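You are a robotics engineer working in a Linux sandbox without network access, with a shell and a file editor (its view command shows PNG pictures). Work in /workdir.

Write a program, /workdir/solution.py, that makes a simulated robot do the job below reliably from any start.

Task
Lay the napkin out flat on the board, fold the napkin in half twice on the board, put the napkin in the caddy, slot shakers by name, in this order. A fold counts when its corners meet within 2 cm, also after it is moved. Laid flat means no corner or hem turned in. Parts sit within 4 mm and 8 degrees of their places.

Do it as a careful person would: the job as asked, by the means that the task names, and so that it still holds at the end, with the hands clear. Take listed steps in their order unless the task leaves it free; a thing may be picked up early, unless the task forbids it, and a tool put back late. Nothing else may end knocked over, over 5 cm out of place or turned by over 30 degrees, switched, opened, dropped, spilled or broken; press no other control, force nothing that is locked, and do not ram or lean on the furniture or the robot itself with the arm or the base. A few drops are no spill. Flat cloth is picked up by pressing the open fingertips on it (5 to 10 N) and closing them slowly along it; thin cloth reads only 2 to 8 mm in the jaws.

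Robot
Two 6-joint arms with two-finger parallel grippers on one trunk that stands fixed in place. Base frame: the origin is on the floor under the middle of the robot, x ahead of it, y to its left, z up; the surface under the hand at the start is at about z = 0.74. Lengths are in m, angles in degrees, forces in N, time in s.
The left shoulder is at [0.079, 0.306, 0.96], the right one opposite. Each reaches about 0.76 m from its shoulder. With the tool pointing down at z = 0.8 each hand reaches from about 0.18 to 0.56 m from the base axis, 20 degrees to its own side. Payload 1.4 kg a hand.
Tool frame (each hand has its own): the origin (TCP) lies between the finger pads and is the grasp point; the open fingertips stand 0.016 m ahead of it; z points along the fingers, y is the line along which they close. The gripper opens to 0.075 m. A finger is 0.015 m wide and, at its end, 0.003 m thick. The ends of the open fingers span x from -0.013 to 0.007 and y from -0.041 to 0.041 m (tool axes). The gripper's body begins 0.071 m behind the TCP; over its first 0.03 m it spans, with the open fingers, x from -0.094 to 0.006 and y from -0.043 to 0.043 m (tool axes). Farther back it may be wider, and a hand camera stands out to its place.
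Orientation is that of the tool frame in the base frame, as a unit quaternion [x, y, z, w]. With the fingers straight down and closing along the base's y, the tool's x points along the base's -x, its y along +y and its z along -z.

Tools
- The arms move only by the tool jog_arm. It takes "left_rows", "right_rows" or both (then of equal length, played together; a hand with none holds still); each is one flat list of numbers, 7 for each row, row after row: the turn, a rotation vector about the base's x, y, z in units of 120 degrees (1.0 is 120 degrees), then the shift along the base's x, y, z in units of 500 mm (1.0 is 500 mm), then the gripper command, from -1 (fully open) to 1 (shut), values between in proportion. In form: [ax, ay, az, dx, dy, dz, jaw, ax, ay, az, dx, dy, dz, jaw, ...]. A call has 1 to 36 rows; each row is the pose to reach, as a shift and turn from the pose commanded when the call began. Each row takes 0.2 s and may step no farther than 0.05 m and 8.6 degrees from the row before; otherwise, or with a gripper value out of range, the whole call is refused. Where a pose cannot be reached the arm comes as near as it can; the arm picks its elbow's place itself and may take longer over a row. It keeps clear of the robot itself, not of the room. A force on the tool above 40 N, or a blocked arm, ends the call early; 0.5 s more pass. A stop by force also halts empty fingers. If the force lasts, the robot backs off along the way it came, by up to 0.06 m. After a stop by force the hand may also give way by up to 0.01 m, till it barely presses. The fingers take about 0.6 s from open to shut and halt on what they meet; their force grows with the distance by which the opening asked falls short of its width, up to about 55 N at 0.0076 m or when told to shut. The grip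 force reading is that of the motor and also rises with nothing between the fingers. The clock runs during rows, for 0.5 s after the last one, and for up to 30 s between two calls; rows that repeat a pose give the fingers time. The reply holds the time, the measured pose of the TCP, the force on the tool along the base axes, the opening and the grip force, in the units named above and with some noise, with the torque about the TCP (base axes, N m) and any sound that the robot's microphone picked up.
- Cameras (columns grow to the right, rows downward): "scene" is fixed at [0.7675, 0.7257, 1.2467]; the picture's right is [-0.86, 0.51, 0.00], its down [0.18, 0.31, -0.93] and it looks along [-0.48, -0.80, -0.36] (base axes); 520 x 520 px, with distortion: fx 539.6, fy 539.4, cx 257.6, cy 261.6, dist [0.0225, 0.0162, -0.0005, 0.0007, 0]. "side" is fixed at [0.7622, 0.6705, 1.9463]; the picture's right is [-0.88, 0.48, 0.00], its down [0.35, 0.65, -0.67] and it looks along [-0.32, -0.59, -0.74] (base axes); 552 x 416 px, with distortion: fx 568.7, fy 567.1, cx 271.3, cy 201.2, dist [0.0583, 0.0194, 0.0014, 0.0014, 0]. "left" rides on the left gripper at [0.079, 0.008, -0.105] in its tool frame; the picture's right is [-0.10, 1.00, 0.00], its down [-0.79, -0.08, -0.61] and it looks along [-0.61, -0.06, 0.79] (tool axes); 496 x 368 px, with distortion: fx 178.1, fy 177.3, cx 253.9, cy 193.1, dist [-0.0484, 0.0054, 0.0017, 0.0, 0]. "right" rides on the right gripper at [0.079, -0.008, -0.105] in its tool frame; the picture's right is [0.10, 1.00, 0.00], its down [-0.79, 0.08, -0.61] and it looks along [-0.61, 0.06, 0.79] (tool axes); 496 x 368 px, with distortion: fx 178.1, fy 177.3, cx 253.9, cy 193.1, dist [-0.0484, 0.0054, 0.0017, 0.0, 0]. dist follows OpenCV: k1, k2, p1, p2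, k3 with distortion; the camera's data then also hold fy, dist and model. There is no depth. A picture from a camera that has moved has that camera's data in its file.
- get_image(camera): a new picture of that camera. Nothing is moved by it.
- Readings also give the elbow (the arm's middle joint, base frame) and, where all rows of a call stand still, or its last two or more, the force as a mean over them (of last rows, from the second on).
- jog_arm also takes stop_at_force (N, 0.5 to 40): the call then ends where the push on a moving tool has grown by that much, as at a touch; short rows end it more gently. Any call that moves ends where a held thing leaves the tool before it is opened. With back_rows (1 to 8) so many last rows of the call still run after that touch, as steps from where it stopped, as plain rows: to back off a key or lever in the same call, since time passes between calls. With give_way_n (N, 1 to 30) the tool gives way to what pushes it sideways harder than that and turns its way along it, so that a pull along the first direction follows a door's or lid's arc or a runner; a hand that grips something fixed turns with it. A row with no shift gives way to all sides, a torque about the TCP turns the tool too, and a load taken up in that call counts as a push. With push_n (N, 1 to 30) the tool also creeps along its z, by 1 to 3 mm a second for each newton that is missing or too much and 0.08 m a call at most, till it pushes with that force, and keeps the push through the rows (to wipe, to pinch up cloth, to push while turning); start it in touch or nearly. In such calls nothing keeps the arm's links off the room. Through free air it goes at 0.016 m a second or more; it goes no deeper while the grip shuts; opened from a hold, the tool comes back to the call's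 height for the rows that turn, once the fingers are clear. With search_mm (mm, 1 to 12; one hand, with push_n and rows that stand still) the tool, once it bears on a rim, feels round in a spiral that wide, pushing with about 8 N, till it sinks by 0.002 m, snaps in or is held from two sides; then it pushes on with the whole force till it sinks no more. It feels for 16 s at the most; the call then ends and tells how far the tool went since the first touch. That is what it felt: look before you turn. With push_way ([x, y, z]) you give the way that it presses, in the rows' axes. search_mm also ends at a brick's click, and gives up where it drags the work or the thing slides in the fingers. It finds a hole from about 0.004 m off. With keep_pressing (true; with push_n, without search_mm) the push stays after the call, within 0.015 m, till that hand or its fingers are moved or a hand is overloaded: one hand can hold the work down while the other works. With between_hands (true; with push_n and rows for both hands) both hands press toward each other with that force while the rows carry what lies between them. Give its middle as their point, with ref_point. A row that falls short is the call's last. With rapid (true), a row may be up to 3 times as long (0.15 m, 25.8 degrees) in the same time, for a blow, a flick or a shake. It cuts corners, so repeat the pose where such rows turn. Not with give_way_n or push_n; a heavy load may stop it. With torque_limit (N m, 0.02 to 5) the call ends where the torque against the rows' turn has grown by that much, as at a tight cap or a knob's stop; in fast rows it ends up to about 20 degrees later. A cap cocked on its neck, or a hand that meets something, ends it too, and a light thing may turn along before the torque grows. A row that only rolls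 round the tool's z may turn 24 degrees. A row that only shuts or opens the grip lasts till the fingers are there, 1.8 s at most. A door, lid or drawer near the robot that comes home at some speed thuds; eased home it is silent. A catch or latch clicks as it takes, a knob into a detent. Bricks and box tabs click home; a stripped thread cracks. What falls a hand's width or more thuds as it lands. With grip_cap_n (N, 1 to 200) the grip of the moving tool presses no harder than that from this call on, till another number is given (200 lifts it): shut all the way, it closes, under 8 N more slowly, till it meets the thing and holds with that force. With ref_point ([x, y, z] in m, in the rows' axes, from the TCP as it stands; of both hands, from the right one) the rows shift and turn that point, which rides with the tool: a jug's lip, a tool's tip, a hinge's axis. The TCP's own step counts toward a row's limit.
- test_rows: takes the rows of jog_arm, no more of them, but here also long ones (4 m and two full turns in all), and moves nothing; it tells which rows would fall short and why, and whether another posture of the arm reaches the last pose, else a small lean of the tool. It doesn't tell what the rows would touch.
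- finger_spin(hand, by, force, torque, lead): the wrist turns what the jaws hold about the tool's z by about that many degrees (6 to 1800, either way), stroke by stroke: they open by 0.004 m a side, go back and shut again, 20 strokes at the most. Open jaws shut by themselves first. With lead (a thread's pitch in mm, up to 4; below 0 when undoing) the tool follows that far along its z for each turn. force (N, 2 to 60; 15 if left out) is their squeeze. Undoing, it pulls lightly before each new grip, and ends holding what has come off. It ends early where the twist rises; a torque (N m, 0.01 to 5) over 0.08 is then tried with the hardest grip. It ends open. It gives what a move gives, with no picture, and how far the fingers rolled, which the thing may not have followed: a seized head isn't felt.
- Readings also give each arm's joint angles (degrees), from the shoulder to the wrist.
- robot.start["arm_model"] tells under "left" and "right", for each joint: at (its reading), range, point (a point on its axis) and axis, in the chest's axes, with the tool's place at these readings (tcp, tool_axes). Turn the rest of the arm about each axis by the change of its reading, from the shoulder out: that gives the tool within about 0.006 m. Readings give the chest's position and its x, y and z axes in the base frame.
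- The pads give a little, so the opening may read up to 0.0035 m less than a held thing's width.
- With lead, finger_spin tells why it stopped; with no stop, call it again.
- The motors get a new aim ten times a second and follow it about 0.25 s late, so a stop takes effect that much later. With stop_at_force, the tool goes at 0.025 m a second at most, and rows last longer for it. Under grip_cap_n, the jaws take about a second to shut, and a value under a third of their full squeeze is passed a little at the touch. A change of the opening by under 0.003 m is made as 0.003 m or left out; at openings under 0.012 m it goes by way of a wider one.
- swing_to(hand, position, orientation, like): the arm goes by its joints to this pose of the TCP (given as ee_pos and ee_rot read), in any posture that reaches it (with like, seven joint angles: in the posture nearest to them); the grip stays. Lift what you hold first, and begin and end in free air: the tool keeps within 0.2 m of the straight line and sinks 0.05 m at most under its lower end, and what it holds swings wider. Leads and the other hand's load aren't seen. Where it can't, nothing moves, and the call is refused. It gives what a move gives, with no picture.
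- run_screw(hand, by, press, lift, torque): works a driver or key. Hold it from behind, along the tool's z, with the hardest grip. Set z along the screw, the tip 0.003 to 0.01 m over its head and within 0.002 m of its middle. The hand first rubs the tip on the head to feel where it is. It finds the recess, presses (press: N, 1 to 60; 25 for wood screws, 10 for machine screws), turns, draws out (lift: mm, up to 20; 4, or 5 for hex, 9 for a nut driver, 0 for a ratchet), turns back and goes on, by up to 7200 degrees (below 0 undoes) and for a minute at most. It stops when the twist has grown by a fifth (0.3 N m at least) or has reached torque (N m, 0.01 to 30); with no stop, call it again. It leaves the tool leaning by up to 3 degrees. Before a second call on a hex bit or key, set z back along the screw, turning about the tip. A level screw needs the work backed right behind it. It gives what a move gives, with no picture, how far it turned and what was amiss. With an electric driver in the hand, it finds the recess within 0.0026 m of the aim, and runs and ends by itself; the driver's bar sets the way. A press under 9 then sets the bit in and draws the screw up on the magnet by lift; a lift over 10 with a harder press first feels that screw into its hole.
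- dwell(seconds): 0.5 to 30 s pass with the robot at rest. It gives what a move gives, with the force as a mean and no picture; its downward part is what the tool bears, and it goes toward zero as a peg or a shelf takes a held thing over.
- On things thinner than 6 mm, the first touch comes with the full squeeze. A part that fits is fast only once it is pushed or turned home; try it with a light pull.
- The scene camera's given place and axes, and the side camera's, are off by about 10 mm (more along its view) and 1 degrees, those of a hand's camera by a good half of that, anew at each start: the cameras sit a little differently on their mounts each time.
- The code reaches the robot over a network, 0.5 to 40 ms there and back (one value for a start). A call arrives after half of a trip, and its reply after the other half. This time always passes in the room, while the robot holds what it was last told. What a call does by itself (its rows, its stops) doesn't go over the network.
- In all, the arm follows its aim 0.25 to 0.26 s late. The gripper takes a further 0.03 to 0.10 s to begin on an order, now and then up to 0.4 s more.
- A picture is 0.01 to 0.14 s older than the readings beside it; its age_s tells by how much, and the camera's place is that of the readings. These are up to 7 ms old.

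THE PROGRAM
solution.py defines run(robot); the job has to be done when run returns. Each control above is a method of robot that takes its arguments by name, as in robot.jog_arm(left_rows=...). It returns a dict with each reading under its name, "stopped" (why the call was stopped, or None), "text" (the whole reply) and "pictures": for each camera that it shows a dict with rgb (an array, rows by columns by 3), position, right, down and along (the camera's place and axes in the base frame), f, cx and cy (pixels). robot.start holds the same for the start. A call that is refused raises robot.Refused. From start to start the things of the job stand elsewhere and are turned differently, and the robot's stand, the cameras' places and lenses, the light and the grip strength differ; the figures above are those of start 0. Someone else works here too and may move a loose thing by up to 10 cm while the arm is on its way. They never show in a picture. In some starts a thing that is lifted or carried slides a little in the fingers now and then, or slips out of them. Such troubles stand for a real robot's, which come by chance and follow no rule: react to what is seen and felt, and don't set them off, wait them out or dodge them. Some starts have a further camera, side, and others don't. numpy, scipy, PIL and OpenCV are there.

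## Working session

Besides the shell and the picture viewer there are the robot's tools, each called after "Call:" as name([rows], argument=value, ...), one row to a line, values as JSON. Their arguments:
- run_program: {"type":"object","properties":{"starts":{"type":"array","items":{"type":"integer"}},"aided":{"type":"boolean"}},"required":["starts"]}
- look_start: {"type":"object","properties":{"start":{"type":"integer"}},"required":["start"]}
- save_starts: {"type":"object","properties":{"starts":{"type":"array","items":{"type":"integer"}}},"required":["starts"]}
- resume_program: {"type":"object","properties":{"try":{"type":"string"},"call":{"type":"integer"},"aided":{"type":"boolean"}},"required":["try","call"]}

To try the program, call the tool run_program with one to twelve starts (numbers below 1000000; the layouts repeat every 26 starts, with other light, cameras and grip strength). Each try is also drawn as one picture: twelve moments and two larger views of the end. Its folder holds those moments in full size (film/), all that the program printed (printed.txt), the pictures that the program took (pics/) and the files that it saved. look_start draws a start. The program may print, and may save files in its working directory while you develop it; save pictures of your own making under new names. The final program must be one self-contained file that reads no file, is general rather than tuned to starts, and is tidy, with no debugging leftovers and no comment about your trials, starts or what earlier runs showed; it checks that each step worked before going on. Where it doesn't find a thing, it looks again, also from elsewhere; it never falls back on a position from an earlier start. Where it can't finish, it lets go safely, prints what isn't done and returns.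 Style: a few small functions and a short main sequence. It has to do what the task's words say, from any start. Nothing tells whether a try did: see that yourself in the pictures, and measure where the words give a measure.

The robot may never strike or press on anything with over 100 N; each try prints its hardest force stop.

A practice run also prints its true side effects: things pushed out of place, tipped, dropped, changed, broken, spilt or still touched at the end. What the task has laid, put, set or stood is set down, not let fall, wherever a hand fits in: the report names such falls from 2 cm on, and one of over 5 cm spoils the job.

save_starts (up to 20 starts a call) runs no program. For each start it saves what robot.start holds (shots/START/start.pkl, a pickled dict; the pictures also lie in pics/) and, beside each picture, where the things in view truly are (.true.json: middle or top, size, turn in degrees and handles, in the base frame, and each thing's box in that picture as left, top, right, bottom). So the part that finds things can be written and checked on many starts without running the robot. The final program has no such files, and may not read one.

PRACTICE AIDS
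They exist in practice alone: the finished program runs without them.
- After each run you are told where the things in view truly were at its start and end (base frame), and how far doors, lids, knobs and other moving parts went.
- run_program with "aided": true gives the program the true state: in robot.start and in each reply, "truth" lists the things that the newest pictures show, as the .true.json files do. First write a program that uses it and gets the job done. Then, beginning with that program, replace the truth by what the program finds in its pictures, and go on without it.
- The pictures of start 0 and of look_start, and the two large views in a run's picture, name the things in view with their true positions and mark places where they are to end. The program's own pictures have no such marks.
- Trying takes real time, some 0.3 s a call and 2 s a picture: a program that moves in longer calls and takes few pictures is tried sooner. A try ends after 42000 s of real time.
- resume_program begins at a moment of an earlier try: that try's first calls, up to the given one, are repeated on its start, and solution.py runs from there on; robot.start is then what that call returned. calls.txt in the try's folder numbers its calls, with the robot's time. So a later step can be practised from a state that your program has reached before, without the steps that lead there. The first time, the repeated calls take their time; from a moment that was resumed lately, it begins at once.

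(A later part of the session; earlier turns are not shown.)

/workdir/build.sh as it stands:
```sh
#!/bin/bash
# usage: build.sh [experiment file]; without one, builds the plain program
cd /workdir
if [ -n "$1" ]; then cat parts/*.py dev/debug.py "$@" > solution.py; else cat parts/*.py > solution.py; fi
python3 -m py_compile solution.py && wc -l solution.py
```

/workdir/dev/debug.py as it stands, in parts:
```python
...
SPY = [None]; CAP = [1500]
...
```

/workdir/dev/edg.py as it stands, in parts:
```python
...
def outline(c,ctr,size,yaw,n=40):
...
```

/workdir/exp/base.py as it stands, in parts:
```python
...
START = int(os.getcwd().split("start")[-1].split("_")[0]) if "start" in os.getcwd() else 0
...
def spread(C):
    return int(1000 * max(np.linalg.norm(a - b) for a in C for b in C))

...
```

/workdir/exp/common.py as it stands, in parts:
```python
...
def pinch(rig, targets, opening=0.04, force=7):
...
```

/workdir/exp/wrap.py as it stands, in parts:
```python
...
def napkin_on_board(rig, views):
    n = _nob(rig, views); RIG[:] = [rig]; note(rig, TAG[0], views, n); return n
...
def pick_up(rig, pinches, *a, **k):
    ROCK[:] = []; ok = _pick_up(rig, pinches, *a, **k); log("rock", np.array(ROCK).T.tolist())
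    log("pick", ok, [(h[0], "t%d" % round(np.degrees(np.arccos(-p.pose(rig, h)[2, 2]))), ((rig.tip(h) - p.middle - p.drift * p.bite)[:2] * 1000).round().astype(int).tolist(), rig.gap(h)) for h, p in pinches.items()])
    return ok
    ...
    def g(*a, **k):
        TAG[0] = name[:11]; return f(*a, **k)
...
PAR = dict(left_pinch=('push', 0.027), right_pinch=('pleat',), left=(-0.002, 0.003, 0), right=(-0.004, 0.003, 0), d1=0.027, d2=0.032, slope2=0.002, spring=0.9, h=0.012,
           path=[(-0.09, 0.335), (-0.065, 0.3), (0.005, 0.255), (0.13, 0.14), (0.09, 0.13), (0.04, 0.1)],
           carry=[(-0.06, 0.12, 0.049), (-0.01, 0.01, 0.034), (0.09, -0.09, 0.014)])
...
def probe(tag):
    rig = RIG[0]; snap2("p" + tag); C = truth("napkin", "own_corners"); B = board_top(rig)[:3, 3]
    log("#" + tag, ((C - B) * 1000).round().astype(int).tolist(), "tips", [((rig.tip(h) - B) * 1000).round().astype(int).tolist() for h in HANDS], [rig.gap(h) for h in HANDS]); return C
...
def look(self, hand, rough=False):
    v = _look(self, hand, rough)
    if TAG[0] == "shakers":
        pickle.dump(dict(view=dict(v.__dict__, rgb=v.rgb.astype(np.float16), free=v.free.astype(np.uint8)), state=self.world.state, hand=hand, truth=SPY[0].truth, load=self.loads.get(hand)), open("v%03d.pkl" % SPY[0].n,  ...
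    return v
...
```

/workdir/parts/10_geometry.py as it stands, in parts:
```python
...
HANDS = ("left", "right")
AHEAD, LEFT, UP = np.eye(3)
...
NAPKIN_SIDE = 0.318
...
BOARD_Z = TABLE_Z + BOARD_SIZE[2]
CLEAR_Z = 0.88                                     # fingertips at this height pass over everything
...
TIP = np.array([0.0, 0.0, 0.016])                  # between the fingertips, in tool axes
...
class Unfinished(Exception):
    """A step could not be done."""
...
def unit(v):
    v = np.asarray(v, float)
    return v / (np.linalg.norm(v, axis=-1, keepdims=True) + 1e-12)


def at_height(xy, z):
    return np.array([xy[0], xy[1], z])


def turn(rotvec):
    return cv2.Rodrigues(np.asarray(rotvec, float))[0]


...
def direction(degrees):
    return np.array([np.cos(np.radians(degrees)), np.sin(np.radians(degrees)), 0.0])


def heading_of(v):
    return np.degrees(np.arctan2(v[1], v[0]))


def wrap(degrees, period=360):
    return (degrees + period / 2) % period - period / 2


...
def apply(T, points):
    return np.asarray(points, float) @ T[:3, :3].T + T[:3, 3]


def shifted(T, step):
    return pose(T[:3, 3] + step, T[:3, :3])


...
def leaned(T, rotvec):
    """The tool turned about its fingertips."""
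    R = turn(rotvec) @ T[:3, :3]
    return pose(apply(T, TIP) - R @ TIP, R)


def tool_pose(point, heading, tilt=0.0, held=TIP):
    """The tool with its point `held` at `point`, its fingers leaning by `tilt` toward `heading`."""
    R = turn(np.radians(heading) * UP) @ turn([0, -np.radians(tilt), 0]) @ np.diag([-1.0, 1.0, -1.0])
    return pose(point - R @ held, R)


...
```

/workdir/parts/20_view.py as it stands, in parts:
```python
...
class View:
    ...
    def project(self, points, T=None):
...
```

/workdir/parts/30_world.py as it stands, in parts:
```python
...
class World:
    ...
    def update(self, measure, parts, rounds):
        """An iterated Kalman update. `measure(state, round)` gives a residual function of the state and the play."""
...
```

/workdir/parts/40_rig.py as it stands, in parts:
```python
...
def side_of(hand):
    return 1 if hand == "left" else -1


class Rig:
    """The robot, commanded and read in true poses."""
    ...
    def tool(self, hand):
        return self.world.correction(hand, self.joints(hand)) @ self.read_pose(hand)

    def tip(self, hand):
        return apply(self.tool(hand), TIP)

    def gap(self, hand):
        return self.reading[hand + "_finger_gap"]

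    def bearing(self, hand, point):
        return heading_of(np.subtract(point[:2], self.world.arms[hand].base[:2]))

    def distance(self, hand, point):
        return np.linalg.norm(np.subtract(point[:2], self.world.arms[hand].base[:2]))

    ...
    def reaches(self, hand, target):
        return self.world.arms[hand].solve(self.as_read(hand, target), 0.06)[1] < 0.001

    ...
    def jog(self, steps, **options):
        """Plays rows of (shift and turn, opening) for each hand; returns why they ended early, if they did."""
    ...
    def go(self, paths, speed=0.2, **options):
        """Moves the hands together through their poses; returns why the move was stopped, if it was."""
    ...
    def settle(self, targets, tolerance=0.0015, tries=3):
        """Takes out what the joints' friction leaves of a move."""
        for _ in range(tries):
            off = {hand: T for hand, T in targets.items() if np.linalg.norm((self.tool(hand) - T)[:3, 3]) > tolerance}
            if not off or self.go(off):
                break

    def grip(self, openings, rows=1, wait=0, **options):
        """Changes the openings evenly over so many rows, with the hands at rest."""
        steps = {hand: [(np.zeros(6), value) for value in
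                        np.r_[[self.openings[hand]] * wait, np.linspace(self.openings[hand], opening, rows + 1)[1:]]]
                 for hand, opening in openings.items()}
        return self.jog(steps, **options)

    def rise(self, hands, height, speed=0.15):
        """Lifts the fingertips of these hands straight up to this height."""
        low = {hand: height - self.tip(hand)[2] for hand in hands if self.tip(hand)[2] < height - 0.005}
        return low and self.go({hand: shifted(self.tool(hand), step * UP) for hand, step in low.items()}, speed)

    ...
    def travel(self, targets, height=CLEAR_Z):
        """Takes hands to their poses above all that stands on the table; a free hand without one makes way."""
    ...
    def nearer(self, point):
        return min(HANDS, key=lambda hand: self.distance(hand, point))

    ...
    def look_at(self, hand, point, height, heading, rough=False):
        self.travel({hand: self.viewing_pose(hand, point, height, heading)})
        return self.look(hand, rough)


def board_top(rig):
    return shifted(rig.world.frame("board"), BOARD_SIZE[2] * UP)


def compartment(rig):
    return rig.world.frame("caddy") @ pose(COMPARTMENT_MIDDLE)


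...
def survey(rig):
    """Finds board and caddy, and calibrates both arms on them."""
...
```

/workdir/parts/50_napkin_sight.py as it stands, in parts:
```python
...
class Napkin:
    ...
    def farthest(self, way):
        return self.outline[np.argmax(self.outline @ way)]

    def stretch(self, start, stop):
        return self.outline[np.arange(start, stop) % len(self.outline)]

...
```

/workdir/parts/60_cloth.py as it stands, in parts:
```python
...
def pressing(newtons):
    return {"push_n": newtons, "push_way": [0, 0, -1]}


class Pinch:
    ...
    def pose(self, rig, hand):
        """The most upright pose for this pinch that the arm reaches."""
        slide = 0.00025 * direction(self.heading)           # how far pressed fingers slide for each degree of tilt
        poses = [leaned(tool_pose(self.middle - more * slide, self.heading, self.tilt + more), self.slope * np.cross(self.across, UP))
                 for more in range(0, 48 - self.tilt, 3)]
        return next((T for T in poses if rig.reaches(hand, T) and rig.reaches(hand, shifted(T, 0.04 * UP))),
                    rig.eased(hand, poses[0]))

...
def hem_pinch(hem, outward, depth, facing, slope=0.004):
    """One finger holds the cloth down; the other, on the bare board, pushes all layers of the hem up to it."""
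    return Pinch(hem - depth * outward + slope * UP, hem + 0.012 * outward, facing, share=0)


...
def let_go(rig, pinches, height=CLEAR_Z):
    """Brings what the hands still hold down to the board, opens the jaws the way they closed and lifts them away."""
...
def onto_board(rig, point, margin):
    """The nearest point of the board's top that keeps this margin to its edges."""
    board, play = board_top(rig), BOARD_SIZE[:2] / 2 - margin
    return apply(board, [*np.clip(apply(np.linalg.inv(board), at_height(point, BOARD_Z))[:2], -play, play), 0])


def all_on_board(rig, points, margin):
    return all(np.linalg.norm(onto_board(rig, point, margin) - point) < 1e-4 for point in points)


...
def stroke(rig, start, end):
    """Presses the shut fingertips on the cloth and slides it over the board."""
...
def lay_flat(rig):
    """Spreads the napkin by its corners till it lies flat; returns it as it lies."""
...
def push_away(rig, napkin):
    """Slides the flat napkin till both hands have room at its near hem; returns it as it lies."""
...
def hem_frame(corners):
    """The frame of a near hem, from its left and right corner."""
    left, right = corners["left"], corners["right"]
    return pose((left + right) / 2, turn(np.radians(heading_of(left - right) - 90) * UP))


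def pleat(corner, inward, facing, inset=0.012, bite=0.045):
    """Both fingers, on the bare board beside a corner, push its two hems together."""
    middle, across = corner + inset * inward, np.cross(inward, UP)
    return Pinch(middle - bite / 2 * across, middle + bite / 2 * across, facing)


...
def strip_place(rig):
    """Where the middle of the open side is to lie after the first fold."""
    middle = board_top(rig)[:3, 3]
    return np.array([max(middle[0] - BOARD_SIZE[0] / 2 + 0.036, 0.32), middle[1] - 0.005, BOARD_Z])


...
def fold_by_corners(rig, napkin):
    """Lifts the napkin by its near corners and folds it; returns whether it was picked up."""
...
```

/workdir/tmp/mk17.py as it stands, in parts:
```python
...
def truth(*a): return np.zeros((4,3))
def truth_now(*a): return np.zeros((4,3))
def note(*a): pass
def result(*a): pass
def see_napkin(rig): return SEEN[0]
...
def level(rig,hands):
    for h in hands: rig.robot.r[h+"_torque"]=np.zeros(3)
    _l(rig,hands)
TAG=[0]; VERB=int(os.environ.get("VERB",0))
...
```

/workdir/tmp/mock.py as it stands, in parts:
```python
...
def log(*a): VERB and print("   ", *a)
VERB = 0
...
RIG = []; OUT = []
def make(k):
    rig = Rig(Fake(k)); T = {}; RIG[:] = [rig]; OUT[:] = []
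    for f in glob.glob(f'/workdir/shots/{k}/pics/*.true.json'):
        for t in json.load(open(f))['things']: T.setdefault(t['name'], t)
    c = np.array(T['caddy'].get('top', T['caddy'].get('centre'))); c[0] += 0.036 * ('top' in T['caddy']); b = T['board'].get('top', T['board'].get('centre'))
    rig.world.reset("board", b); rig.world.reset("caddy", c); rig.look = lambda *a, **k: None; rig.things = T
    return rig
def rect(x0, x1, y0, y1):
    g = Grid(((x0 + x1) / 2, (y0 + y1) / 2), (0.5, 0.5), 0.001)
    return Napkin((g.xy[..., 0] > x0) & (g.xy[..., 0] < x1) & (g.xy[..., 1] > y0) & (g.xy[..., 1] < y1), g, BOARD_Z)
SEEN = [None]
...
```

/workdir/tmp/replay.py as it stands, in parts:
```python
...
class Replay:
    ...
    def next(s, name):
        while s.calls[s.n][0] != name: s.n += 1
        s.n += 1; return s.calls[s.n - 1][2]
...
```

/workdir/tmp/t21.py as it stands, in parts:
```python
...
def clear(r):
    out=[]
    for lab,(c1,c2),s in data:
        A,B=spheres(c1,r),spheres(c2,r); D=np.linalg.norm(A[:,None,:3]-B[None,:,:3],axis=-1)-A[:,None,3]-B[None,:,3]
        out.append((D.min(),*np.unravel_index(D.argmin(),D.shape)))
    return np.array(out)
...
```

```bash
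cd /workdir; for s in 2170 2197 2061; do echo == $s; grep -E "=turned|#heldE|#top2|#placed2|@fold2|=square|rock" runs/110_start$s/log.txt | tail -9 | cut -c1-230; done; python3 - <<'E'
import cv2,glob,numpy as np
rows=[]
for s in (2170,2197,2061):
    fs=sorted(glob.glob('/workdir/runs/110_start%d/s*_turned.png'%s))[-1:]+glob.glob('/workdir/runs/110_start%d/s*_pheldE.png'%s)[-1:]+glob.glob('/workdir/runs/110_start%d/s*_ptop2.png'%s)+sorted(glob.glob('/workdir/runs/110_start%d/s*_fold2.png'%s))[-2:]+glob.glob('/workdir/runs/110_start%d/s*_square.png'%s)
    rows.append(np.hstack([cv2.resize(cv2.imread(f),(320,320)) for f in fs]))
cv2.imwrite('/workdir/tmp/m.png',np.vstack(rows))
E
```

```text
== 2170
[139 189s] =turned [[-109, 184, 1], [26, 215, 0], [43, 219, 1], [-88, 175, 1]] pairs [[-21, 9, 0], [-17, -4, -1]] spread 156 open 0.39 top 31
[157 211s] rock [[17, 10, 3, 0, 4, 3, 8], [-47, -14, 10, 10, 7, -9, -10], [9, 8, 10, 8, 10, 10, 10], [9, 10, 11, 10, 12, 11, 11]]
[158 211s] #heldE [[-99, 191, 11], [28, 217, -1], [45, 220, -1], [-96, 180, 3]] tips [[-96, 175, 7], [-109, 66, 12]] [0.0024, 0.0022]
[160 216s] #top2 [[-149, 124, 344], [-152, 105, 60], [-144, 90, 44], [-146, 112, 339]] tips [[-151, 111, 343], [-166, 14, 338]] [0.0022, 0.0022]
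[172 229s] @fold2 z[118   2   1 113] open 0.23 err [ 23   2  56 139] A0.19 [174  55 180 120] b[-61  18  -3  16]
[175 233s] @fold2 z[73  2  1 66] open 0.21 err [ 99   0  47 155] A0.15 [135  63 161 127] b[  7  14 -31  29]
[180 237s] #placed2 [[-108, 56, 18], [-115, 64, 3], [-121, 65, 1], [-107, 44, 10]] tips [[-108, 43, 14], [-91, -82, 14]] [0.0022, 0.0022]
[188 247s] =square [[-143, 40, 1], [-130, 69, 2], [-140, 73, 1], [-142, 29, 13]] pairs [[-1, 11, -12], [10, -4, 1]] spread 46 open 0.25 top 32
[232 303s] rock [[24, -30, 31, 8, 1], [6, 8, 10, 9, 10]]
== 2197
[138 187s] @fold2 z[14  1  8 12] open 0.45 err [  3  24 130 159] A0.42 [276 111 334 155] b[  6 -39   7  -2]
[154 205s] rock [[29, 25, -22, -15, 13, 18, 1], [10, 11, 12, 10, 11, 13, 10]]
[155 205s] #heldE [[-170, 145, 15], [125, 191, 1], [110, 186, 8], [-157, 136, 12]] tips [[-155, 127, 6], [-128, 28, 12]] [0.0021, 0.0023]
[157 210s] #top2 [[-176, 131, 335], [-151, 115, 80], [-116, 118, 86], [-163, 121, 339]] tips [[-161, 111, 336], [-150, 7, 336]] [0.0021, 0.0023]
[169 222s] @fold2 z[117   1   1 120] open 0.25 err [ 80   2 344 341] A0.36 [163 373  13 322] b[ 1  0 18 10]
[172 225s] @fold2 z[79  1  1 78] open 0.25 err [125   2 143 187] A0.24 [171 145 168 134] b[ 5  0  5 -5]
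[177 230s] #placed2 [[-66, 107, 26], [-68, 108, 1], [-28, 128, 1], [-52, 102, 25]] tips [[-46, 97, 18], [-4, -17, 14]] [0.0021, 0.0023]
[185 240s] =square [[-72, 65, 10], [-77, 61, 1], [-39, 88, 1], [-68, 46, 11]] pairs [[-33, -23, 9], [-9, 15, -10]] spread 52 open 0.26 top 26
[233 300s] rock [[-17, -19, -17, -26, -22, -24, -22], [9, 9, 9, 10, 10, 10, 11]]
== 2061
[132 178s] =turned [[-170, -19, 1], [12, 167, 1], [18, 167, 2], [-152, -3, 11]] pairs [[-18, -16, -10], [-6, 0, -1]] spread 264 open 0.47 top 29
[145 196s] =turned [[-153, 48, 1], [56, 151, 1], [62, 149, 2], [-129, 59, 9]] pairs [[-24, -11, -8], [-6, 2, -1]] spread 237 open 0.45 top 38
[157 212s] rock [[48, 9, 2], [-19, -3, -4], [9, 12, 11], [11, 10, 11]]
[158 212s] #heldE [[-132, 53, 7], [59, 150, 1], [64, 148, 2], [-130, 57, 9]] tips [[-124, 33, 12], [-98, -65, 11]] [0.0018, 0.0022]
[160 216s] #top2 [[-113, 75, 333], [-105, 54, 40], [-141, 11, 17], [-82, -86, 262]] tips [[-115, 56, 338], [-115, -50, 338]] [0.0018, 0.0022]
[172 229s] @fold2 z[112   1   1  18] open 0.29 err [ 38   2 104  21] A0.26 [182 148 146 134] b[ 0  0 30 -5]
[175 232s] @fold2 z[65  1  1 17] open 0.26 err [107   2 104   4] A0.22 [169 148 131 124] b[ 19   0  27 -12]
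[180 237s] #placed2 [[-56, 57, 11], [-86, 68, 1], [-94, 21, 1], [50, -94, 17]] tips [[-55, 40, 15], [-42, -74, 13]] [0.0018, 0.0022]
[188 248s] =square [[-106, 4, 1], [-84, 66, 1], [-95, 20, 1], [44, -115, 19]] pairs [[-150, 119, -18], [11, 46, 0]] spread 222 open 0.27 top 35
```

View /workdir/tmp/m.png

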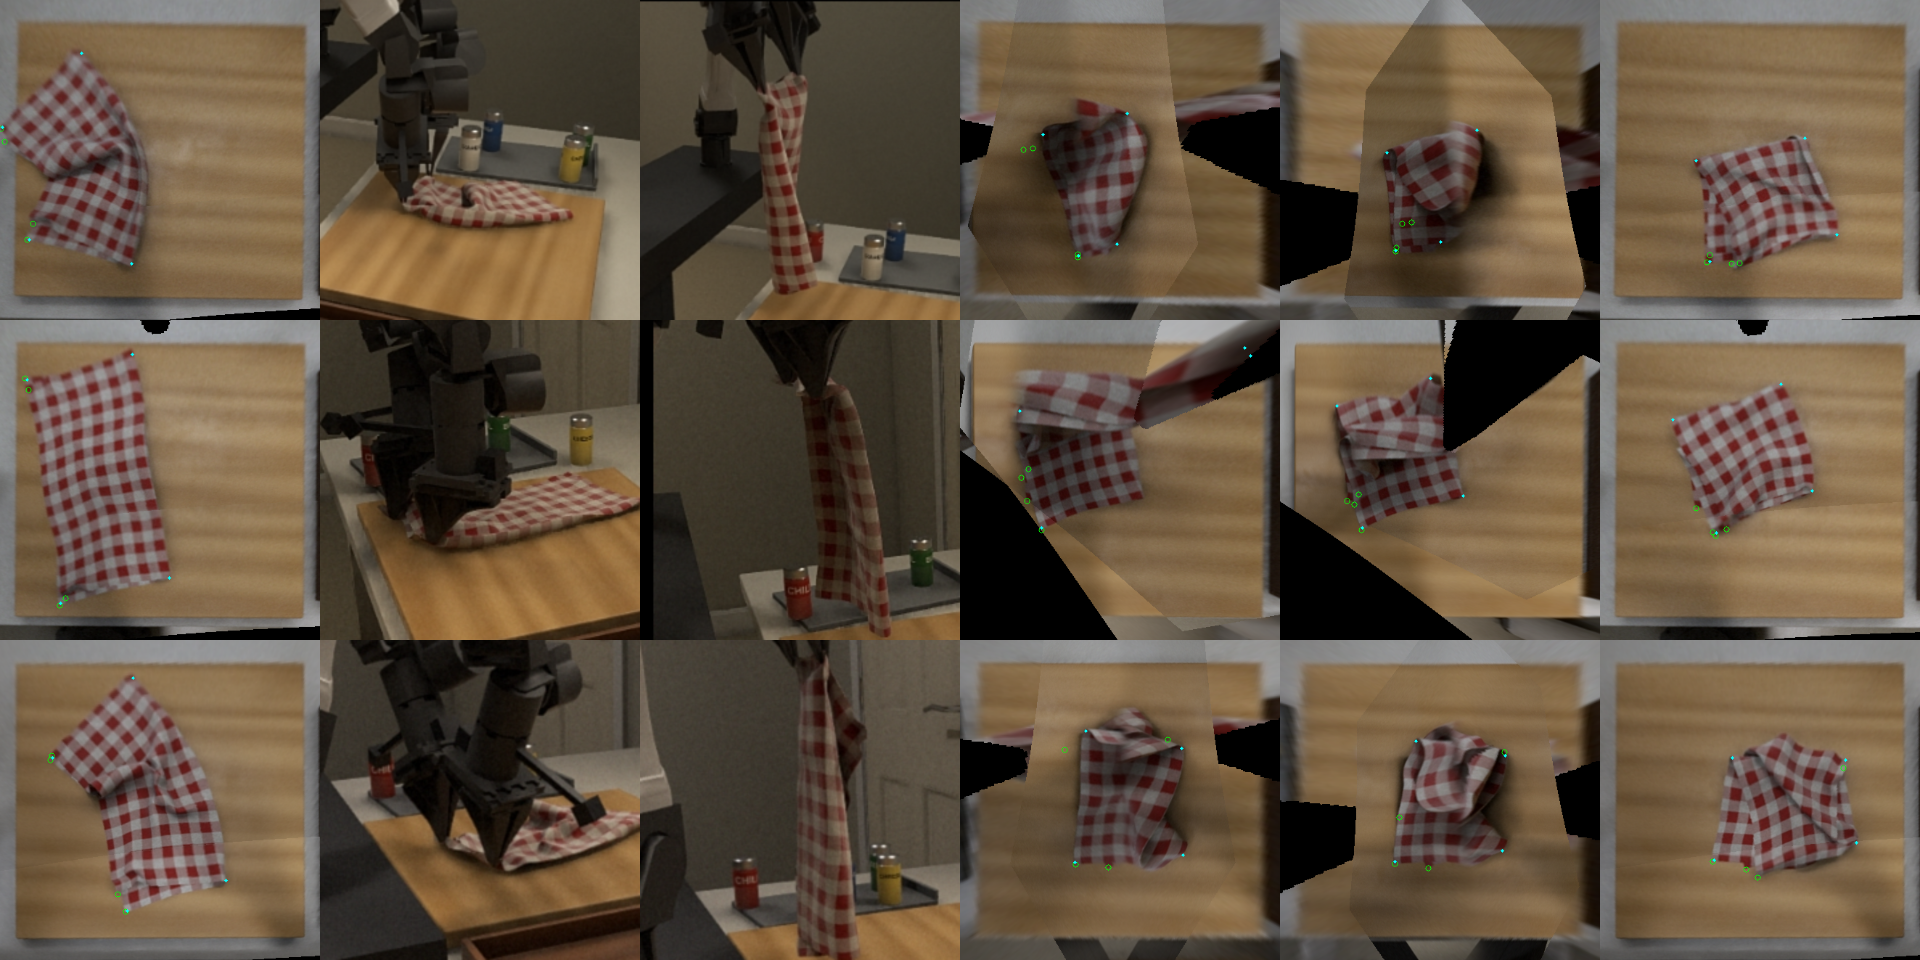

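```bash
cd /workdir; cat > exp/p18.py <<'E'
def turned_about(T, point, angle):
    R = turn(np.radians(angle) * UP)
    return pose(point - R @ point, R) @ T
def swivel(rig, cloth, size, axis, angle, goal):
    middles, shares = [], np.linspace(0, 1, 4 + int(abs(angle) / 6))
    for t in shares:
        half = np.abs(turn(np.radians(axis + t * angle) * UP)[:2, :2]) @ size / 2
        m = onto_board(rig, cloth.middle + t * (goal - cloth.middle), half + 0.006); m[0] = max(m[0], 0.24 + half[0])
        middles.append(m)
    P = [cloth.middle] + middles
    hand = min(HANDS, key=lambda hand: max(rig.distance(hand, p) for p in P))
    heading = rig.bearing(hand, P[len(P) // 2]) - angle / 2
    tilt = next((tilt for tilt in range(0, 36, 4) if all(rig.reaches(hand, tool_pose(p + 0.01 * UP, heading + t * angle, tilt)) for p, t in zip(P[1:], shares))), 36)
    log("swivel", hand, round(angle), "far %.2f" % max(rig.distance(hand, p) for p in P), "tilt", tilt)
    rig.openings[hand] = 0.055
    above = {hand: tool_pose(P[0] + 0.02 * UP, heading, tilt)}
    if rig.travel(above): return
    rig.settle(above, 0.002); level(rig, [hand])
    T, at = rig.tool(hand), rig.tip(hand)
    rig.go({hand: [shifted(turned_about(T, at, t * angle), p - P[0]) for p, t in zip(P[1:], shares)]}, 0.06, **pressing(5))
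    rig.rise([hand], BOARD_Z + 0.04, 0.08)
def turn_strip(rig, strip):
    goals = [onto_board(rig, np.array([0.42, y, BOARD_Z]), np.array([0.18, 0.105])) for y in np.arange(-0.2, 0.21, 0.01)]
    def cost(g):
        turning = min(max(rig.distance(hand, g), rig.distance(hand, strip.middle)) for hand in HANDS)
        return max(turning, 0.48) + max(0.48, *(rig.distance(hand, g + [-0.14, side_of(hand) * 0.06, 0]) for hand in HANDS)) + 0.05 * abs(g[1])
    goal = min(goals, key=cost); axis = strip.axis % 180
    for _ in range(2):
        swivel(rig, strip, np.array([NAPKIN_SIDE, NAPKIN_SIDE / 2]), axis, -axis, goal)
        strip = see_napkin(rig); result(rig, "turned"); axis = wrap(strip.axis, 180); log("axis", round(axis))
        if abs(axis) < 15 and all_on_board(rig, strip.corners[1:3], 0.012) and strip.corners[1:3, 0].min() > 0.24: break
    return strip
def grip_on(rig, hand, pinch, corner, hem):
    inset = (pinch.middle + pinch.drift * pinch.bite - corner) @ hem[:3, :3] * [1, 1, 0]
    R = hem[:3, :3].T @ rig.tool(hand)[:3, :3]
    return pose(inset - R @ TIP, R)
def on_outline(n, p): return n.outline[np.linalg.norm(n.outline - p, axis=1).argmin()]
def open_corner(n, opened):
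    yaw = opened + wrap(n.yaw + 45 - opened, 90)
    near = n.outline[np.linalg.norm(n.outline - n.farthest(direction(yaw)), axis=1) < 0.06]
    normals = [direction(yaw + a) for a in (45, -45)]
    return at_height(sum((near @ v).max() * v for v in normals), BOARD_Z), normals
def take_end(rig, strip, V):
    for attempt in range(2):
        corners = dict(left=strip.corners[1], right=strip.corners[2]); yaw = wrap(strip.axis, 180); R = turn(np.radians(yaw) * UP)
        if V.get("hem"):
            pinches = {hand: hem_pinch(on_outline(strip, corners[hand] - side_of(hand) * 0.02 * R[:, 1]) + side_of(hand) * 0.004 * R[:, 1], -R[:, 0], V["hem"], -90 * side_of(hand), 0.002) for hand in HANDS}
            for p in pinches.values(): p.tilt = 27
            ok = pick_up(rig, pinches, 0.014)
            sep = np.linalg.norm(rig.tip("left") - rig.tip("right")) + 0.003
            grips = {}
            for hand in HANDS:
                Q = R.T @ rig.tool(hand)[:3, :3]; grips[hand] = pose(np.array([V["hem"], side_of(hand) * sep / 2, 0]) - Q @ TIP, Q)
            width = 2 * (corners["left"] - rig.tip("left")) @ R[:, 1] + sep
        else:
            pa = pleat(corners["left"], direction(yaw - 45), -45, *V.get("A", (0.02, 0.064)))
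            pe = hem_pinch(corners["right"], -direction(yaw + 45), 0.032, -45, 0.002)
            pinches = dict(left=pa, right=pe)
            ok = pick_up(rig, dict(left=pa), 0.014) and 0.0018 <= rig.gap("left") < 0.005
            if ok:
                rig.go(dict(left=leaned(tool_pose(at_height(pa.middle, BOARD_Z + 0.01), pa.heading), np.cross(direction(-100), UP) * np.radians(30))), 0.1)
                rig.openings["right"] = pe.bite; rig.travel(dict(right=shifted(pe.pose(rig, "right"), 0.07 * UP)))
                seen = napkin_on_board(rig, [rig.look("right")])
                E = seen.farthest(-direction(yaw + 45)) if seen else corners["right"]; log("E moved", ((E - corners["right"]) * 1000).round())
                if np.linalg.norm(E - corners["right"]) < 0.045:
                    corners["right"] = E; pe = pinches["right"] = hem_pinch(E, -direction(yaw + 45), 0.032, -45, 0.002)
                ok = pick_up(rig, dict(right=pe), 0.012)
            width = V.get("width", 0.166)
            grips = {hand: shifted(grip_on(rig, hand, pinch, corners[hand], pose(np.zeros(3), R)), side_of(hand) * width / 2 * LEFT) for hand, pinch in pinches.items()}
        probe("heldE")
        if ok: return pinches, grips, pose(hem_frame(corners)[:3, 3], R), width
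        let_go(rig, pinches); TAG[0] = "strip"; strip = see_napkin(rig); result(rig, "again"); TAG[0] = "fold2"
    raise Unfinished("end not taken")
def hands_at(rig, grips, frames, speed=0.1):
    stop = rig.go({hand: [f @ T for f in frames] for hand, T in grips.items()}, speed)
    if stop: log("stop", stop)
def lower_corner(seen):
    k = np.argmax(seen.outline @ direction(150)); corner = seen.outline[k]
    ends = [seen.stretch(k + a, k + b) for a, b in ((15, 110), (-110, -15))]
    hem, side = sorted(ends, key=lambda P: P[:, 1].mean())
    line = cv2.fitLine(hem[:, :2].astype(np.float32), cv2.DIST_L2, 0, 0.01, 0.01).ravel()
    R = turn(np.radians(np.clip(wrap(heading_of(line) - 90, 180), -20, 20)) * UP)
    near = (seen.outline[np.linalg.norm(seen.outline - corner, axis=1) < 0.04] - corner) @ R
    return pose(corner + near[:, 1].max() / 2 * R[:, 1], R)
def drape2(rig, pinches, grips, hem, width, V):
    place = pose(onto_board(rig, np.array([0.41, 0, BOARD_Z]), 0.145) - 0.055 * AHEAD)
    up = {hand: leaned(T, np.radians(-12) * LEFT) for hand, T in grips.items()}
    low, top = hem @ pose([0.03, 0, 0.15]), place @ pose([-0.09, 0, 0.335])
    hands_at(rig, up, [low, top]); probe("top2")
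    for k in range(V.get("lands", 2)):
        if k: hands_at(rig, up, [place @ pose([0.01, 0, 0.26]), top], 0.15)
        rig.grip({h: 0.0 for h in HANDS}, rows=2); C = truth_now(rig); hang = C[2] - C[1]
        hands_at(rig, up, [place @ pose(p) for p in [(-0.065, 0, 0.3), (0.005, 0, 0.255), (0.07, 0, 0.195), (0.13, 0, 0.14)]], 0.12)
        C = truth_now(rig); log("LAND", ((C[2] - C[1]) * 1000).round().astype(int).tolist(), "hang", (hang * 1000).round().astype(int).tolist(), "sep", int(1000 * np.linalg.norm(rig.tip("left") - rig.tip("right"))))
    hands_at(rig, grips, [place @ pose([0.09, 0, 0.115])])
    bias = V.get("bias", (0, 0) if V.get("hem") else (0.004, 0.004))
    for steps in ([(0.06, 0.095), (0.03, 0.07)], [(0.012, 0.035), (0, 0.016)]):
        corner = lower_corner(napkin_on_board(rig, [rig.look(hand) for hand in HANDS])); log("lower", ((corner - board_top(rig))[:2, 3] * 1000).round(), round(heading_of(corner[:3, 0])))
        frames = [corner @ pose([x + bias[0], bias[1] - width / 2, z]) for x, z in steps]
        hands_at(rig, grips, frames, 0.06)
    rig.settle({hand: frames[-1] @ T for hand, T in grips.items()}); probe("placed2")
    let_go(rig, pinches)
def close_up(rig, point, tag):
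    hand = rig.nearer(point); v = rig.look_at(hand, point, 0.85, 0); u = v.project(point).astype(int)
    a = np.pad(np.clip(v.rgb, 0, 255).astype(np.uint8), ((90, 90), (90, 90), (0, 0)))[u[1]:u[1] + 180, u[0]:u[0] + 180]
    if a.size: cv2.imwrite("s%03d_%s.png" % (SPY[0].n, tag), cv2.resize(a, (440, 440), interpolation=cv2.INTER_CUBIC)[..., ::-1])
def nip(rig, hand, pinch, closed, tag):
    T = pinch.pose(rig, hand); rig.openings[hand] = pinch.bite
    if rig.travel({hand: shifted(T, 0.02 * UP)}): return
    rig.settle({hand: shifted(T, 0.02 * UP)}); level(rig, [hand])
    rig.jog({hand: pinch.rows(np.r_[np.linspace(pinch.bite, closed, int((pinch.bite - closed) / 0.0042) + 1), closed, closed])}, **pressing(7)); probe("h" + tag)
    if closed < 0.013: rig.jog({hand: pinch.rows(np.array([closed, 0.018, 0.018]))})
    rig.rise([hand], BOARD_Z + 0.06, 0.06); probe("g" + tag)
def gather(rig, n, steps):
    corner, normals = open_corner(n, 135); out = unit(sum(normals)); hand = rig.nearer(corner); b = rig.bearing(hand, corner)
    for kind, closed in steps:
        if kind == "P": pinch = pleat(corner, -out, b, 0.027, 0.072)
        elif kind == "D": pinch = hem_pinch(corner - 0.004 * out, out, 0.055, b)
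        else:
            k = "UV".index(kind); pinch = hem_pinch(corner - 0.02 * normals[1 - k], normals[k], 0.052, b)
        nip(rig, hand, pinch, closed, kind)
def carry(rig, n, V):
    hand = "right"; inside = compartment(rig); kind = V["carry"]; angle = -90 if kind == "closed" else 90
    goal = onto_board(rig, np.array([min(inside[0, 3] + 0.08, 0.47), inside[1, 3], BOARD_Z]), 0.105)
    swivel(rig, n, np.array([0.16, 0.16]), n.yaw, angle - n.yaw, goal); TAG[0] = "slid"; n = see_napkin(rig); result(rig, "slid")
    corner, normals = open_corner(n, -135); out = unit(sum(normals))
    if kind == "closed": pinch = hem_pinch(n.farthest(out), out, 0.04, -45)
    elif kind == "hem": pinch = hem_pinch(corner - 0.028 * normals[1], normals[0], 0.06, 0)
    elif kind == "diag": pinch = hem_pinch(corner - 0.006 * out, out, 0.063, -45)
    else: pinch = pleat(corner, -out, 45, 0.033, 0.075)
    if pick_up(rig, {hand: pinch}, 0.022):
        probe("heldC"); T = rig.tool(hand); tip = rig.tip(hand); back = corner - pinch.middle - pinch.drift * pinch.bite
        end = apply(inside, [-0.09, -0.09, 0]) - back; along = lambda t, z: at_height(tip + t * (end - tip), z)
        h = V.get("h", 0.795)
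        rig.go({hand: [shifted(T, p - tip) for p in (along(0.03, h), along(0.8, h), along(1, 0.762))]}, 0.07); probe("carried")
    rig.jog({hand: pinch.rows(np.r_[0, np.linspace(0.013, 0.035, 4), 0.035])}); rig.rise([hand], CLEAR_Z, 0.1); rig.busy.clear(); rig.openings[hand] = 0.0
    v = rig.look_at(hand, inside[:3, 3], 0.97, 0); note(rig, "caddy", [v], None, inside[:3, 3]); result(rig, "caddy")
    inside = compartment(rig); signs = np.array([1, 1, 0]) * (1 if kind == "closed" else -1)
    for k, (a, stop) in enumerate(V.get("funnel", [(0.055, 0.035), (0.04, 0.022)])):
        C = apply(np.linalg.inv(inside), truth_now(rig)) * signs
        if spread(C) > 90: break
        start, end = apply(inside, (C.max(0) - a) * signs), apply(inside, (np.array([0.123, 0.1215, 0]) - stop) * signs)
        stroke(rig, start + 0.006 * UP, end)
        rig.rise([hand], CLEAR_Z); v = rig.look_at(hand, inside[:3, 3], 0.97, 0); note(rig, "corner%d" % k, [v], None, inside[:3, 3]); result(rig, "cornered")

P, D, U, W = ("P", 0.0), ("D", 0.008), ("U", 0.008), ("V", 0.008)
VARIANTS = {2888: dict(hem=0.042, g=[P, D], carry="hem"), 2914: dict(g=[P, D], carry="closed"), 2940: dict(g=[U, W], carry="pleat"),
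            2249: dict(hem=0.042, g=[U, W], carry="closed"), 2275: dict(g=[D, P], carry="hem"), 2301: dict(hem=0.032, g=[D, P], carry="diag"),
            2222: dict(hem=0.042, g=[W, U], carry="pleat"), 2248: dict(g=[P], carry="diag"), 2274: dict(hem=0.032, g=[P], carry="closed"),
            2113: dict(hem=0.042, g=[D, P], carry="hem"), 2139: dict(g=[W, U], carry="closed"), 2165: dict(g=[P, D], carry="pleat")}
def experiment(robot):
    V = VARIANTS[START]; log("V", V); CAP[0] = 200
    PAR.update(dict(left=(0.002, 0.013, 0), right=(-0.005, -0.004, 0)) if V.get("hem") else dict(left=(0.002, 0.018, 0), right=(-0.005, 0.001, 0)))
    rig = Rig(robot); survey(rig); RIG[:] = [rig]
    n = lay_flat(rig); log("FLAT"); CAP[0] = 480
    while not fold_by_corners(rig, push_away(rig, n)): n = lay_flat(rig)
    TAG[0] = "strip"; n = see_napkin(rig); result(rig, "strip")
    TAG[0] = "turned"; n = turn_strip(rig, n)
    TAG[0] = "fold2"; drape2(rig, *take_end(rig, n, V), V)
    TAG[0] = "square"; n = see_napkin(rig); result(rig, "square")
    if spread(truth("napkin", "own_corners")) > 90: return
    gather(rig, n, V["g"]); close_up(rig, open_corner(n, 135)[0], "near2")
    TAG[0] = "fixed"; n = see_napkin(rig); result(rig, "fixed")
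    carry(rig, n, V)
E
./build.sh exp/base.py exp/wrap.py exp/p18.py; cat tmp/mock.py | head -70; cat tmp/mk17.py
```

```text
1691 solution.py
"""Ideal kinematic stand-in for the robot: catches errors and tells leans and misses."""
import glob, pickle, json, sys, os, time
for f in sorted(glob.glob('/workdir/parts/*.py')): exec(open(f).read())
np.set_printoptions(suppress=True, linewidth=200, precision=3)
def log(*a): VERB and print("   ", *a)
VERB = 0
def probe(tag):
    r = RIG[0]; OUT.append("%s[%s]" % (tag, " ".join("%s%d" % (h[0], round(np.degrees(np.arccos(min(1, -r.tool(h)[2, 2]))))) + ("!%d" % (1000 * r.robot.miss[h]) if r.robot.miss[h] > 0.002 else "") for h in HANDS)))
    r.robot.miss = dict.fromkeys(HANDS, 0)
def snap2(*a): pass
def rocked(*a): pass
class Fake:
    def __init__(s, k):
        s.start = pickle.load(open(f'/workdir/shots/{k}/start.pkl', 'rb')); s.r = dict(s.start); s.miss = dict.fromkeys(HANDS, 0); s.t = 0
        s.arms = {h: Arm(s.start["arm_model"][h], s.start["chest position"]) for h in HANDS}
    def jog_arm(s, **kw):
        s.r = dict(s.r, stopped=None, text="")
        for h in HANDS:
            if h + "_rows" in kw:
                rows = np.reshape(kw[h + "_rows"], (-1, 7)); assert len(rows) <= 36; A = pose(s.r[h + "_ee_pos"], Rotation.from_quat(s.r[h + "_ee_rot"]).as_matrix()); n = len(rows)
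                for row in rows[::-3][::-1]:
                    T = nudged(A, np.r_[row[3:6] * 0.5, np.radians(row[:3] * 120)]); q, m = s.arms[h].solve(T); s.miss[h] = max(s.miss[h], m)
                if "push_n" in kw: T[2, 3] -= apply(T, TIP)[2] - BOARD_Z
                s.r[h + "_ee_pos"], s.r[h + "_ee_rot"] = T[:3, 3], Rotation.from_matrix(T[:3, :3]).as_quat()
                s.r[h + "_joint angles"] = np.insert(np.degrees(q), 2, 0); s.r[h + "_finger_gap"] = max((1 - row[6]) / 2 * 0.075, 0.003)
        s.t += 0.2 * n + 0.5
        return s.r
    def test_rows(s, **kw): return dict(text="every row is in reach")
RIG = []; OUT = []
def make(k):
    rig = Rig(Fake(k)); T = {}; RIG[:] = [rig]; OUT[:] = []
    for f in glob.glob(f'/workdir/shots/{k}/pics/*.true.json'):
        for t in json.load(open(f))['things']: T.setdefault(t['name'], t)
    c = np.array(T['caddy'].get('top', T['caddy'].get('centre'))); c[0] += 0.036 * ('top' in T['caddy']); b = T['board'].get('top', T['board'].get('centre'))
    rig.world.reset("board", b); rig.world.reset("caddy", c); rig.look = lambda *a, **k: None; rig.things = T
    return rig
def rect(x0, x1, y0, y1):
    g = Grid(((x0 + x1) / 2, (y0 + y1) / 2), (0.5, 0.5), 0.001)
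    return Napkin((g.xy[..., 0] > x0) & (g.xy[..., 0] < x1) & (g.xy[..., 1] > y0) & (g.xy[..., 1] < y1), g, BOARD_Z)
SEEN = [None]
def napkin_on_board(rig, views): return SEEN[0]
exec(open('/workdir/tmp/mock.py').read())
exec(open('/workdir/exp/p17.py').read())
def truth(*a): return np.zeros((4,3))
def truth_now(*a): return np.zeros((4,3))
def note(*a): pass
def result(*a): pass
def see_napkin(rig): return SEEN[0]
_l=level
def level(rig,hands):
    for h in hands: rig.robot.r[h+"_torque"]=np.zeros(3)
    _l(rig,hands)
TAG=[0]; VERB=int(os.environ.get("VERB",0))
for k in map(int, sys.argv[2:]):
    rig = make(k); V = eval("dict(%s)" % sys.argv[1]); B = board_top(rig)[:3, 3]
    p = strip_place(rig); strip = rect(p[0], p[0] + 0.15, p[1] - 0.158, p[1] + 0.158)
    g = onto_board(rig, np.array([0.42, 0, BOARD_Z]), np.array([0.185, 0.105])); g[0]=max(g[0],0.414)
    SEEN[0] = rect(g[0]-0.158,g[0]+0.158,g[1]-0.078,g[1]+0.078)
    strip = turn_strip(rig, strip); probe("turned"); held = take_end(rig, strip, V)
    c = onto_board(rig, np.array([0.41, 0, BOARD_Z]), 0.145) if V.get("drape") else g - [0.05,0,0]
    SEEN[0]=rect(c[0]-0.078,c[0]+0.078,c[1]-0.078,c[1]+0.078)
    o=(drape2 if V.get("drape") else flip2)(rig,*held,V); iron(rig,SEEN[0],o,0,0.03); probe("iron"); n=SEEN[0]
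    c = onto_board(rig, np.array([0.36, -2, BOARD_Z]), 0.105); SEEN[0]=rect(c[0]-0.078,c[0]+0.078,c[1]-0.078,c[1]+0.078)
    carry(rig, n, o, V); print(k, B[:2], "%.0fs" % rig.robot.t, *OUT)
```

```bash
cd /workdir; cat > tmp/mk18.py <<'E'
exec(open('/workdir/tmp/mock.py').read())
exec(open('/workdir/exp/p18.py').read())
def truth(*a): return np.zeros((4,3))
def truth_now(rig): return np.array([compartment(rig)[:3,3]-[0.07,0.07,0]]*4)
def spread(C): return 0
def note(*a): pass
def result(*a): pass
def see_napkin(rig): return SEEN[0]
_l=level
def level(rig,hands):
    for h in hands: rig.robot.r[h+"_torque"]=np.zeros(3)
    _l(rig,hands)
TAG=[0]; VERB=int(os.environ.get("VERB",0))
for s,V in VARIANTS.items():
    k=s%26; rig = make(k); B = board_top(rig)[:3, 3]
    p = strip_place(rig); strip = rect(p[0], p[0] + 0.15, p[1] - 0.158, p[1] + 0.158)
    g = onto_board(rig, np.array([0.42, 0, BOARD_Z]), np.array([0.185, 0.105])); g[0]=max(g[0],0.414)
    SEEN[0] = rect(g[0]-0.158,g[0]+0.158,g[1]-0.078,g[1]+0.078)
    strip = turn_strip(rig, strip); probe("turned"); held = take_end(rig, strip, V)
    c = onto_board(rig, np.array([0.41, 0, BOARD_Z]), 0.145)
    SEEN[0]=rect(c[0]-0.078,c[0]+0.078,c[1]-0.078,c[1]+0.078)
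    drape2(rig,*held,V); gather(rig,SEEN[0],V["g"]); n=SEEN[0]
    c = onto_board(rig, np.array([min(compartment(rig)[0,3]+0.08,0.47), -2, BOARD_Z]), 0.105); SEEN[0]=rect(c[0]-0.078,c[0]+0.078,c[1]-0.078,c[1]+0.078)
    carry(rig, n, V); probe("end"); print(k, B[:2], "%.0fs" % rig.robot.t, *OUT)
E
VERB=1 python3 tmp/mk18.py 2>&1 | grep -v "LAND\|E moved\|axis" | cut -c1-260
```

```text
    swivel left -90 far 0.49 tilt 4
    lower [-123.   21.] 0
    lower [-123.   21.] 0
    swivel left 90 far 0.52 tilt 8
2 [0.515 0.082] 133s turned[l4 r0] heldE[l27 r27] top2[l30 r30] placed2[l27 r27] hP[l0 r0] gP[l0 r0] hD[l3 r0] gD[l3 r0] heldC[l0 r3] carried[l0 r3] end[l0 r0]
    swivel left -90 far 0.49 tilt 4
    lower [-123.   21.] 0
    lower [-123.   21.] 0
    swivel left -90 far 0.52 tilt 12
2 [0.515 0.082] 150s turned[l4 r0] heldE[l30 r3] top2[l32 r25] placed2[l30 r3] hP[l0 r0] gP[l0 r0] hD[l3 r0] gD[l3 r0] heldC[l0 r4] carried[l0 r4] end[l0 r0]
    swivel left -90 far 0.49 tilt 4
    lower [-123.   21.] 0
    lower [-123.   21.] 0
    swivel left 90 far 0.52 tilt 8
2 [0.515 0.082] 143s turned[l4 r0] heldE[l30 r3] top2[l32 r25] placed2[l30 r3] hU[l4 r0] gU[l4 r0] hV[l4 r0] gV[l4 r0] heldC[l0 r0] carried[l0 r0] end[l0 r0]
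    swivel right -90 far 0.39 tilt 0
    lower [-107.  131.] 0
    lower [-107.  131.] 0
    swivel right -90 far 0.41 tilt 0
13 [ 0.44 -0.26] 135s turned[l0 r0] heldE[l27 r27] top2[l39 r38] placed2[l27 r27] hU[l0 r4] gU[l0 r4] hV[l0 r4] gV[l0 r4] heldC[l0 r4] carried[l0 r4] end[l0 r10]
    swivel right -90 far 0.39 tilt 0
    lower [-107.  131.] 0
    lower [-107.  131.] 0
    swivel right 90 far 0.41 tilt 0
13 [ 0.44 -0.26] 142s turned[l0 r0] heldE[l30 r3] top2[l39 r26] placed2[l30 r3] hD[l0 r3] gD[l0 r3] hP[l0 r0] gP[l0 r0] heldC[l0 r3] carried[l0 r3] end[l0 r10]
    swivel right -90 far 0.39 tilt 0
    lower [-107.  131.] 0
    lower [-107.  131.] 0
    swivel right 90 far 0.41 tilt 0
13 [ 0.44 -0.26] 130s turned[l0 r0] heldE[l27 r27] top2[l39 r38] placed2[l27 r27] hD[l0 r3] gD[l0 r3] hP[l0 r0] gP[l0 r0] heldC[l0 r3] carried[l0 r3] end[l0 r10]
    swivel right -90 far 0.48 tilt 0
    lower [-123.  131.] 0
    lower [-123.  131.] 0
    swivel right 90 far 0.43 tilt 0
12 [ 0.509 -0.205] 130s turned[l0 r0] heldE[l27 r27] top2[l36 r32] placed2[l27 r27] hV[l0 r4] gV[l0 r4] hU[l0 r4] gU[l0 r4] heldC[l0 r0] carried[l0 r0] end[l0 r10]
    swivel right -90 far 0.48 tilt 0
    lower [-123.  131.] 0
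    lower [-123.  131.] 0
    swivel right 90 far 0.43 tilt 0
12 [ 0.509 -0.205] 131s turned[l0 r0] heldE[l30 r3] top2[l38 r23] placed2[l30 r3] hP[l0 r0] gP[l0 r0] heldC[l0 r3] carried[l0 r3] end[l0 r10]
    swivel right -90 far 0.48 tilt 0
    lower [-123.  131.] 0
    lower [-123.  131.] 0
    swivel right -90 far 0.43 tilt 0
12 [ 0.509 -0.205] 124s turned[l0 r0] heldE[l27 r27] top2[l36 r33] placed2[l27 r27] hP[l0 r0] gP[l0 r0] heldC[l0 r4] carried[l0 r4] end[l0 r10]
    swivel right -90 far 0.47 tilt 0
    lower [-76.  81.] 0
    lower [-76.  81.] 0
    swivel right 90 far 0.46 tilt 0
7 [ 0.409 -0.005] 132s turned[l0 r0] heldE[l27 r27] top2[l30 r30] placed2[l27 r27] hD[l3 r0] gD[l3 r0] hP[l0 r0] gP[l0 r0] heldC[l0 r3] carried[l0 r3] end[l0 r0]
    swivel right -90 far 0.47 tilt 0
    lower [-76.  81.] 0
    lower [-76.  81.] 0
    swivel right -90 far 0.46 tilt 0
7 [ 0.409 -0.005] 151s turned[l0 r0] heldE[l30 r3] top2[l30 r22] placed2[l30 r3] hV[l4 r0] gV[l4 r0] hU[l4 r0] gU[l4 r0] heldC[l0 r4] carried[l0 r4] end[l0 r0]
    swivel right -90 far 0.47 tilt 0
    lower [-76.  81.] 0
    lower [-76.  81.] 0
    swivel right 90 far 0.46 tilt 0
7 [ 0.409 -0.005] 144s turned[l0 r0] heldE[l30 r3] top2[l30 r22] placed2[l30 r3] hP[l0 r0] gP[l0 r0] hD[l3 r0] gD[l3 r0] heldC[l0 r0] carried[l0 r0] end[l0 r0]
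```

```bash
cd /workdir; sed -i 's/np.array(\[0.41, 0, BOARD_Z\]), 0.145) - 0.055/np.array([0.41, 0, BOARD_Z]), np.array([0.145, 0.12])) - 0.055/' exp/p18.py; ./build.sh exp/base.py exp/wrap.py exp/p18.py
```

```text
1691 solution.py
```

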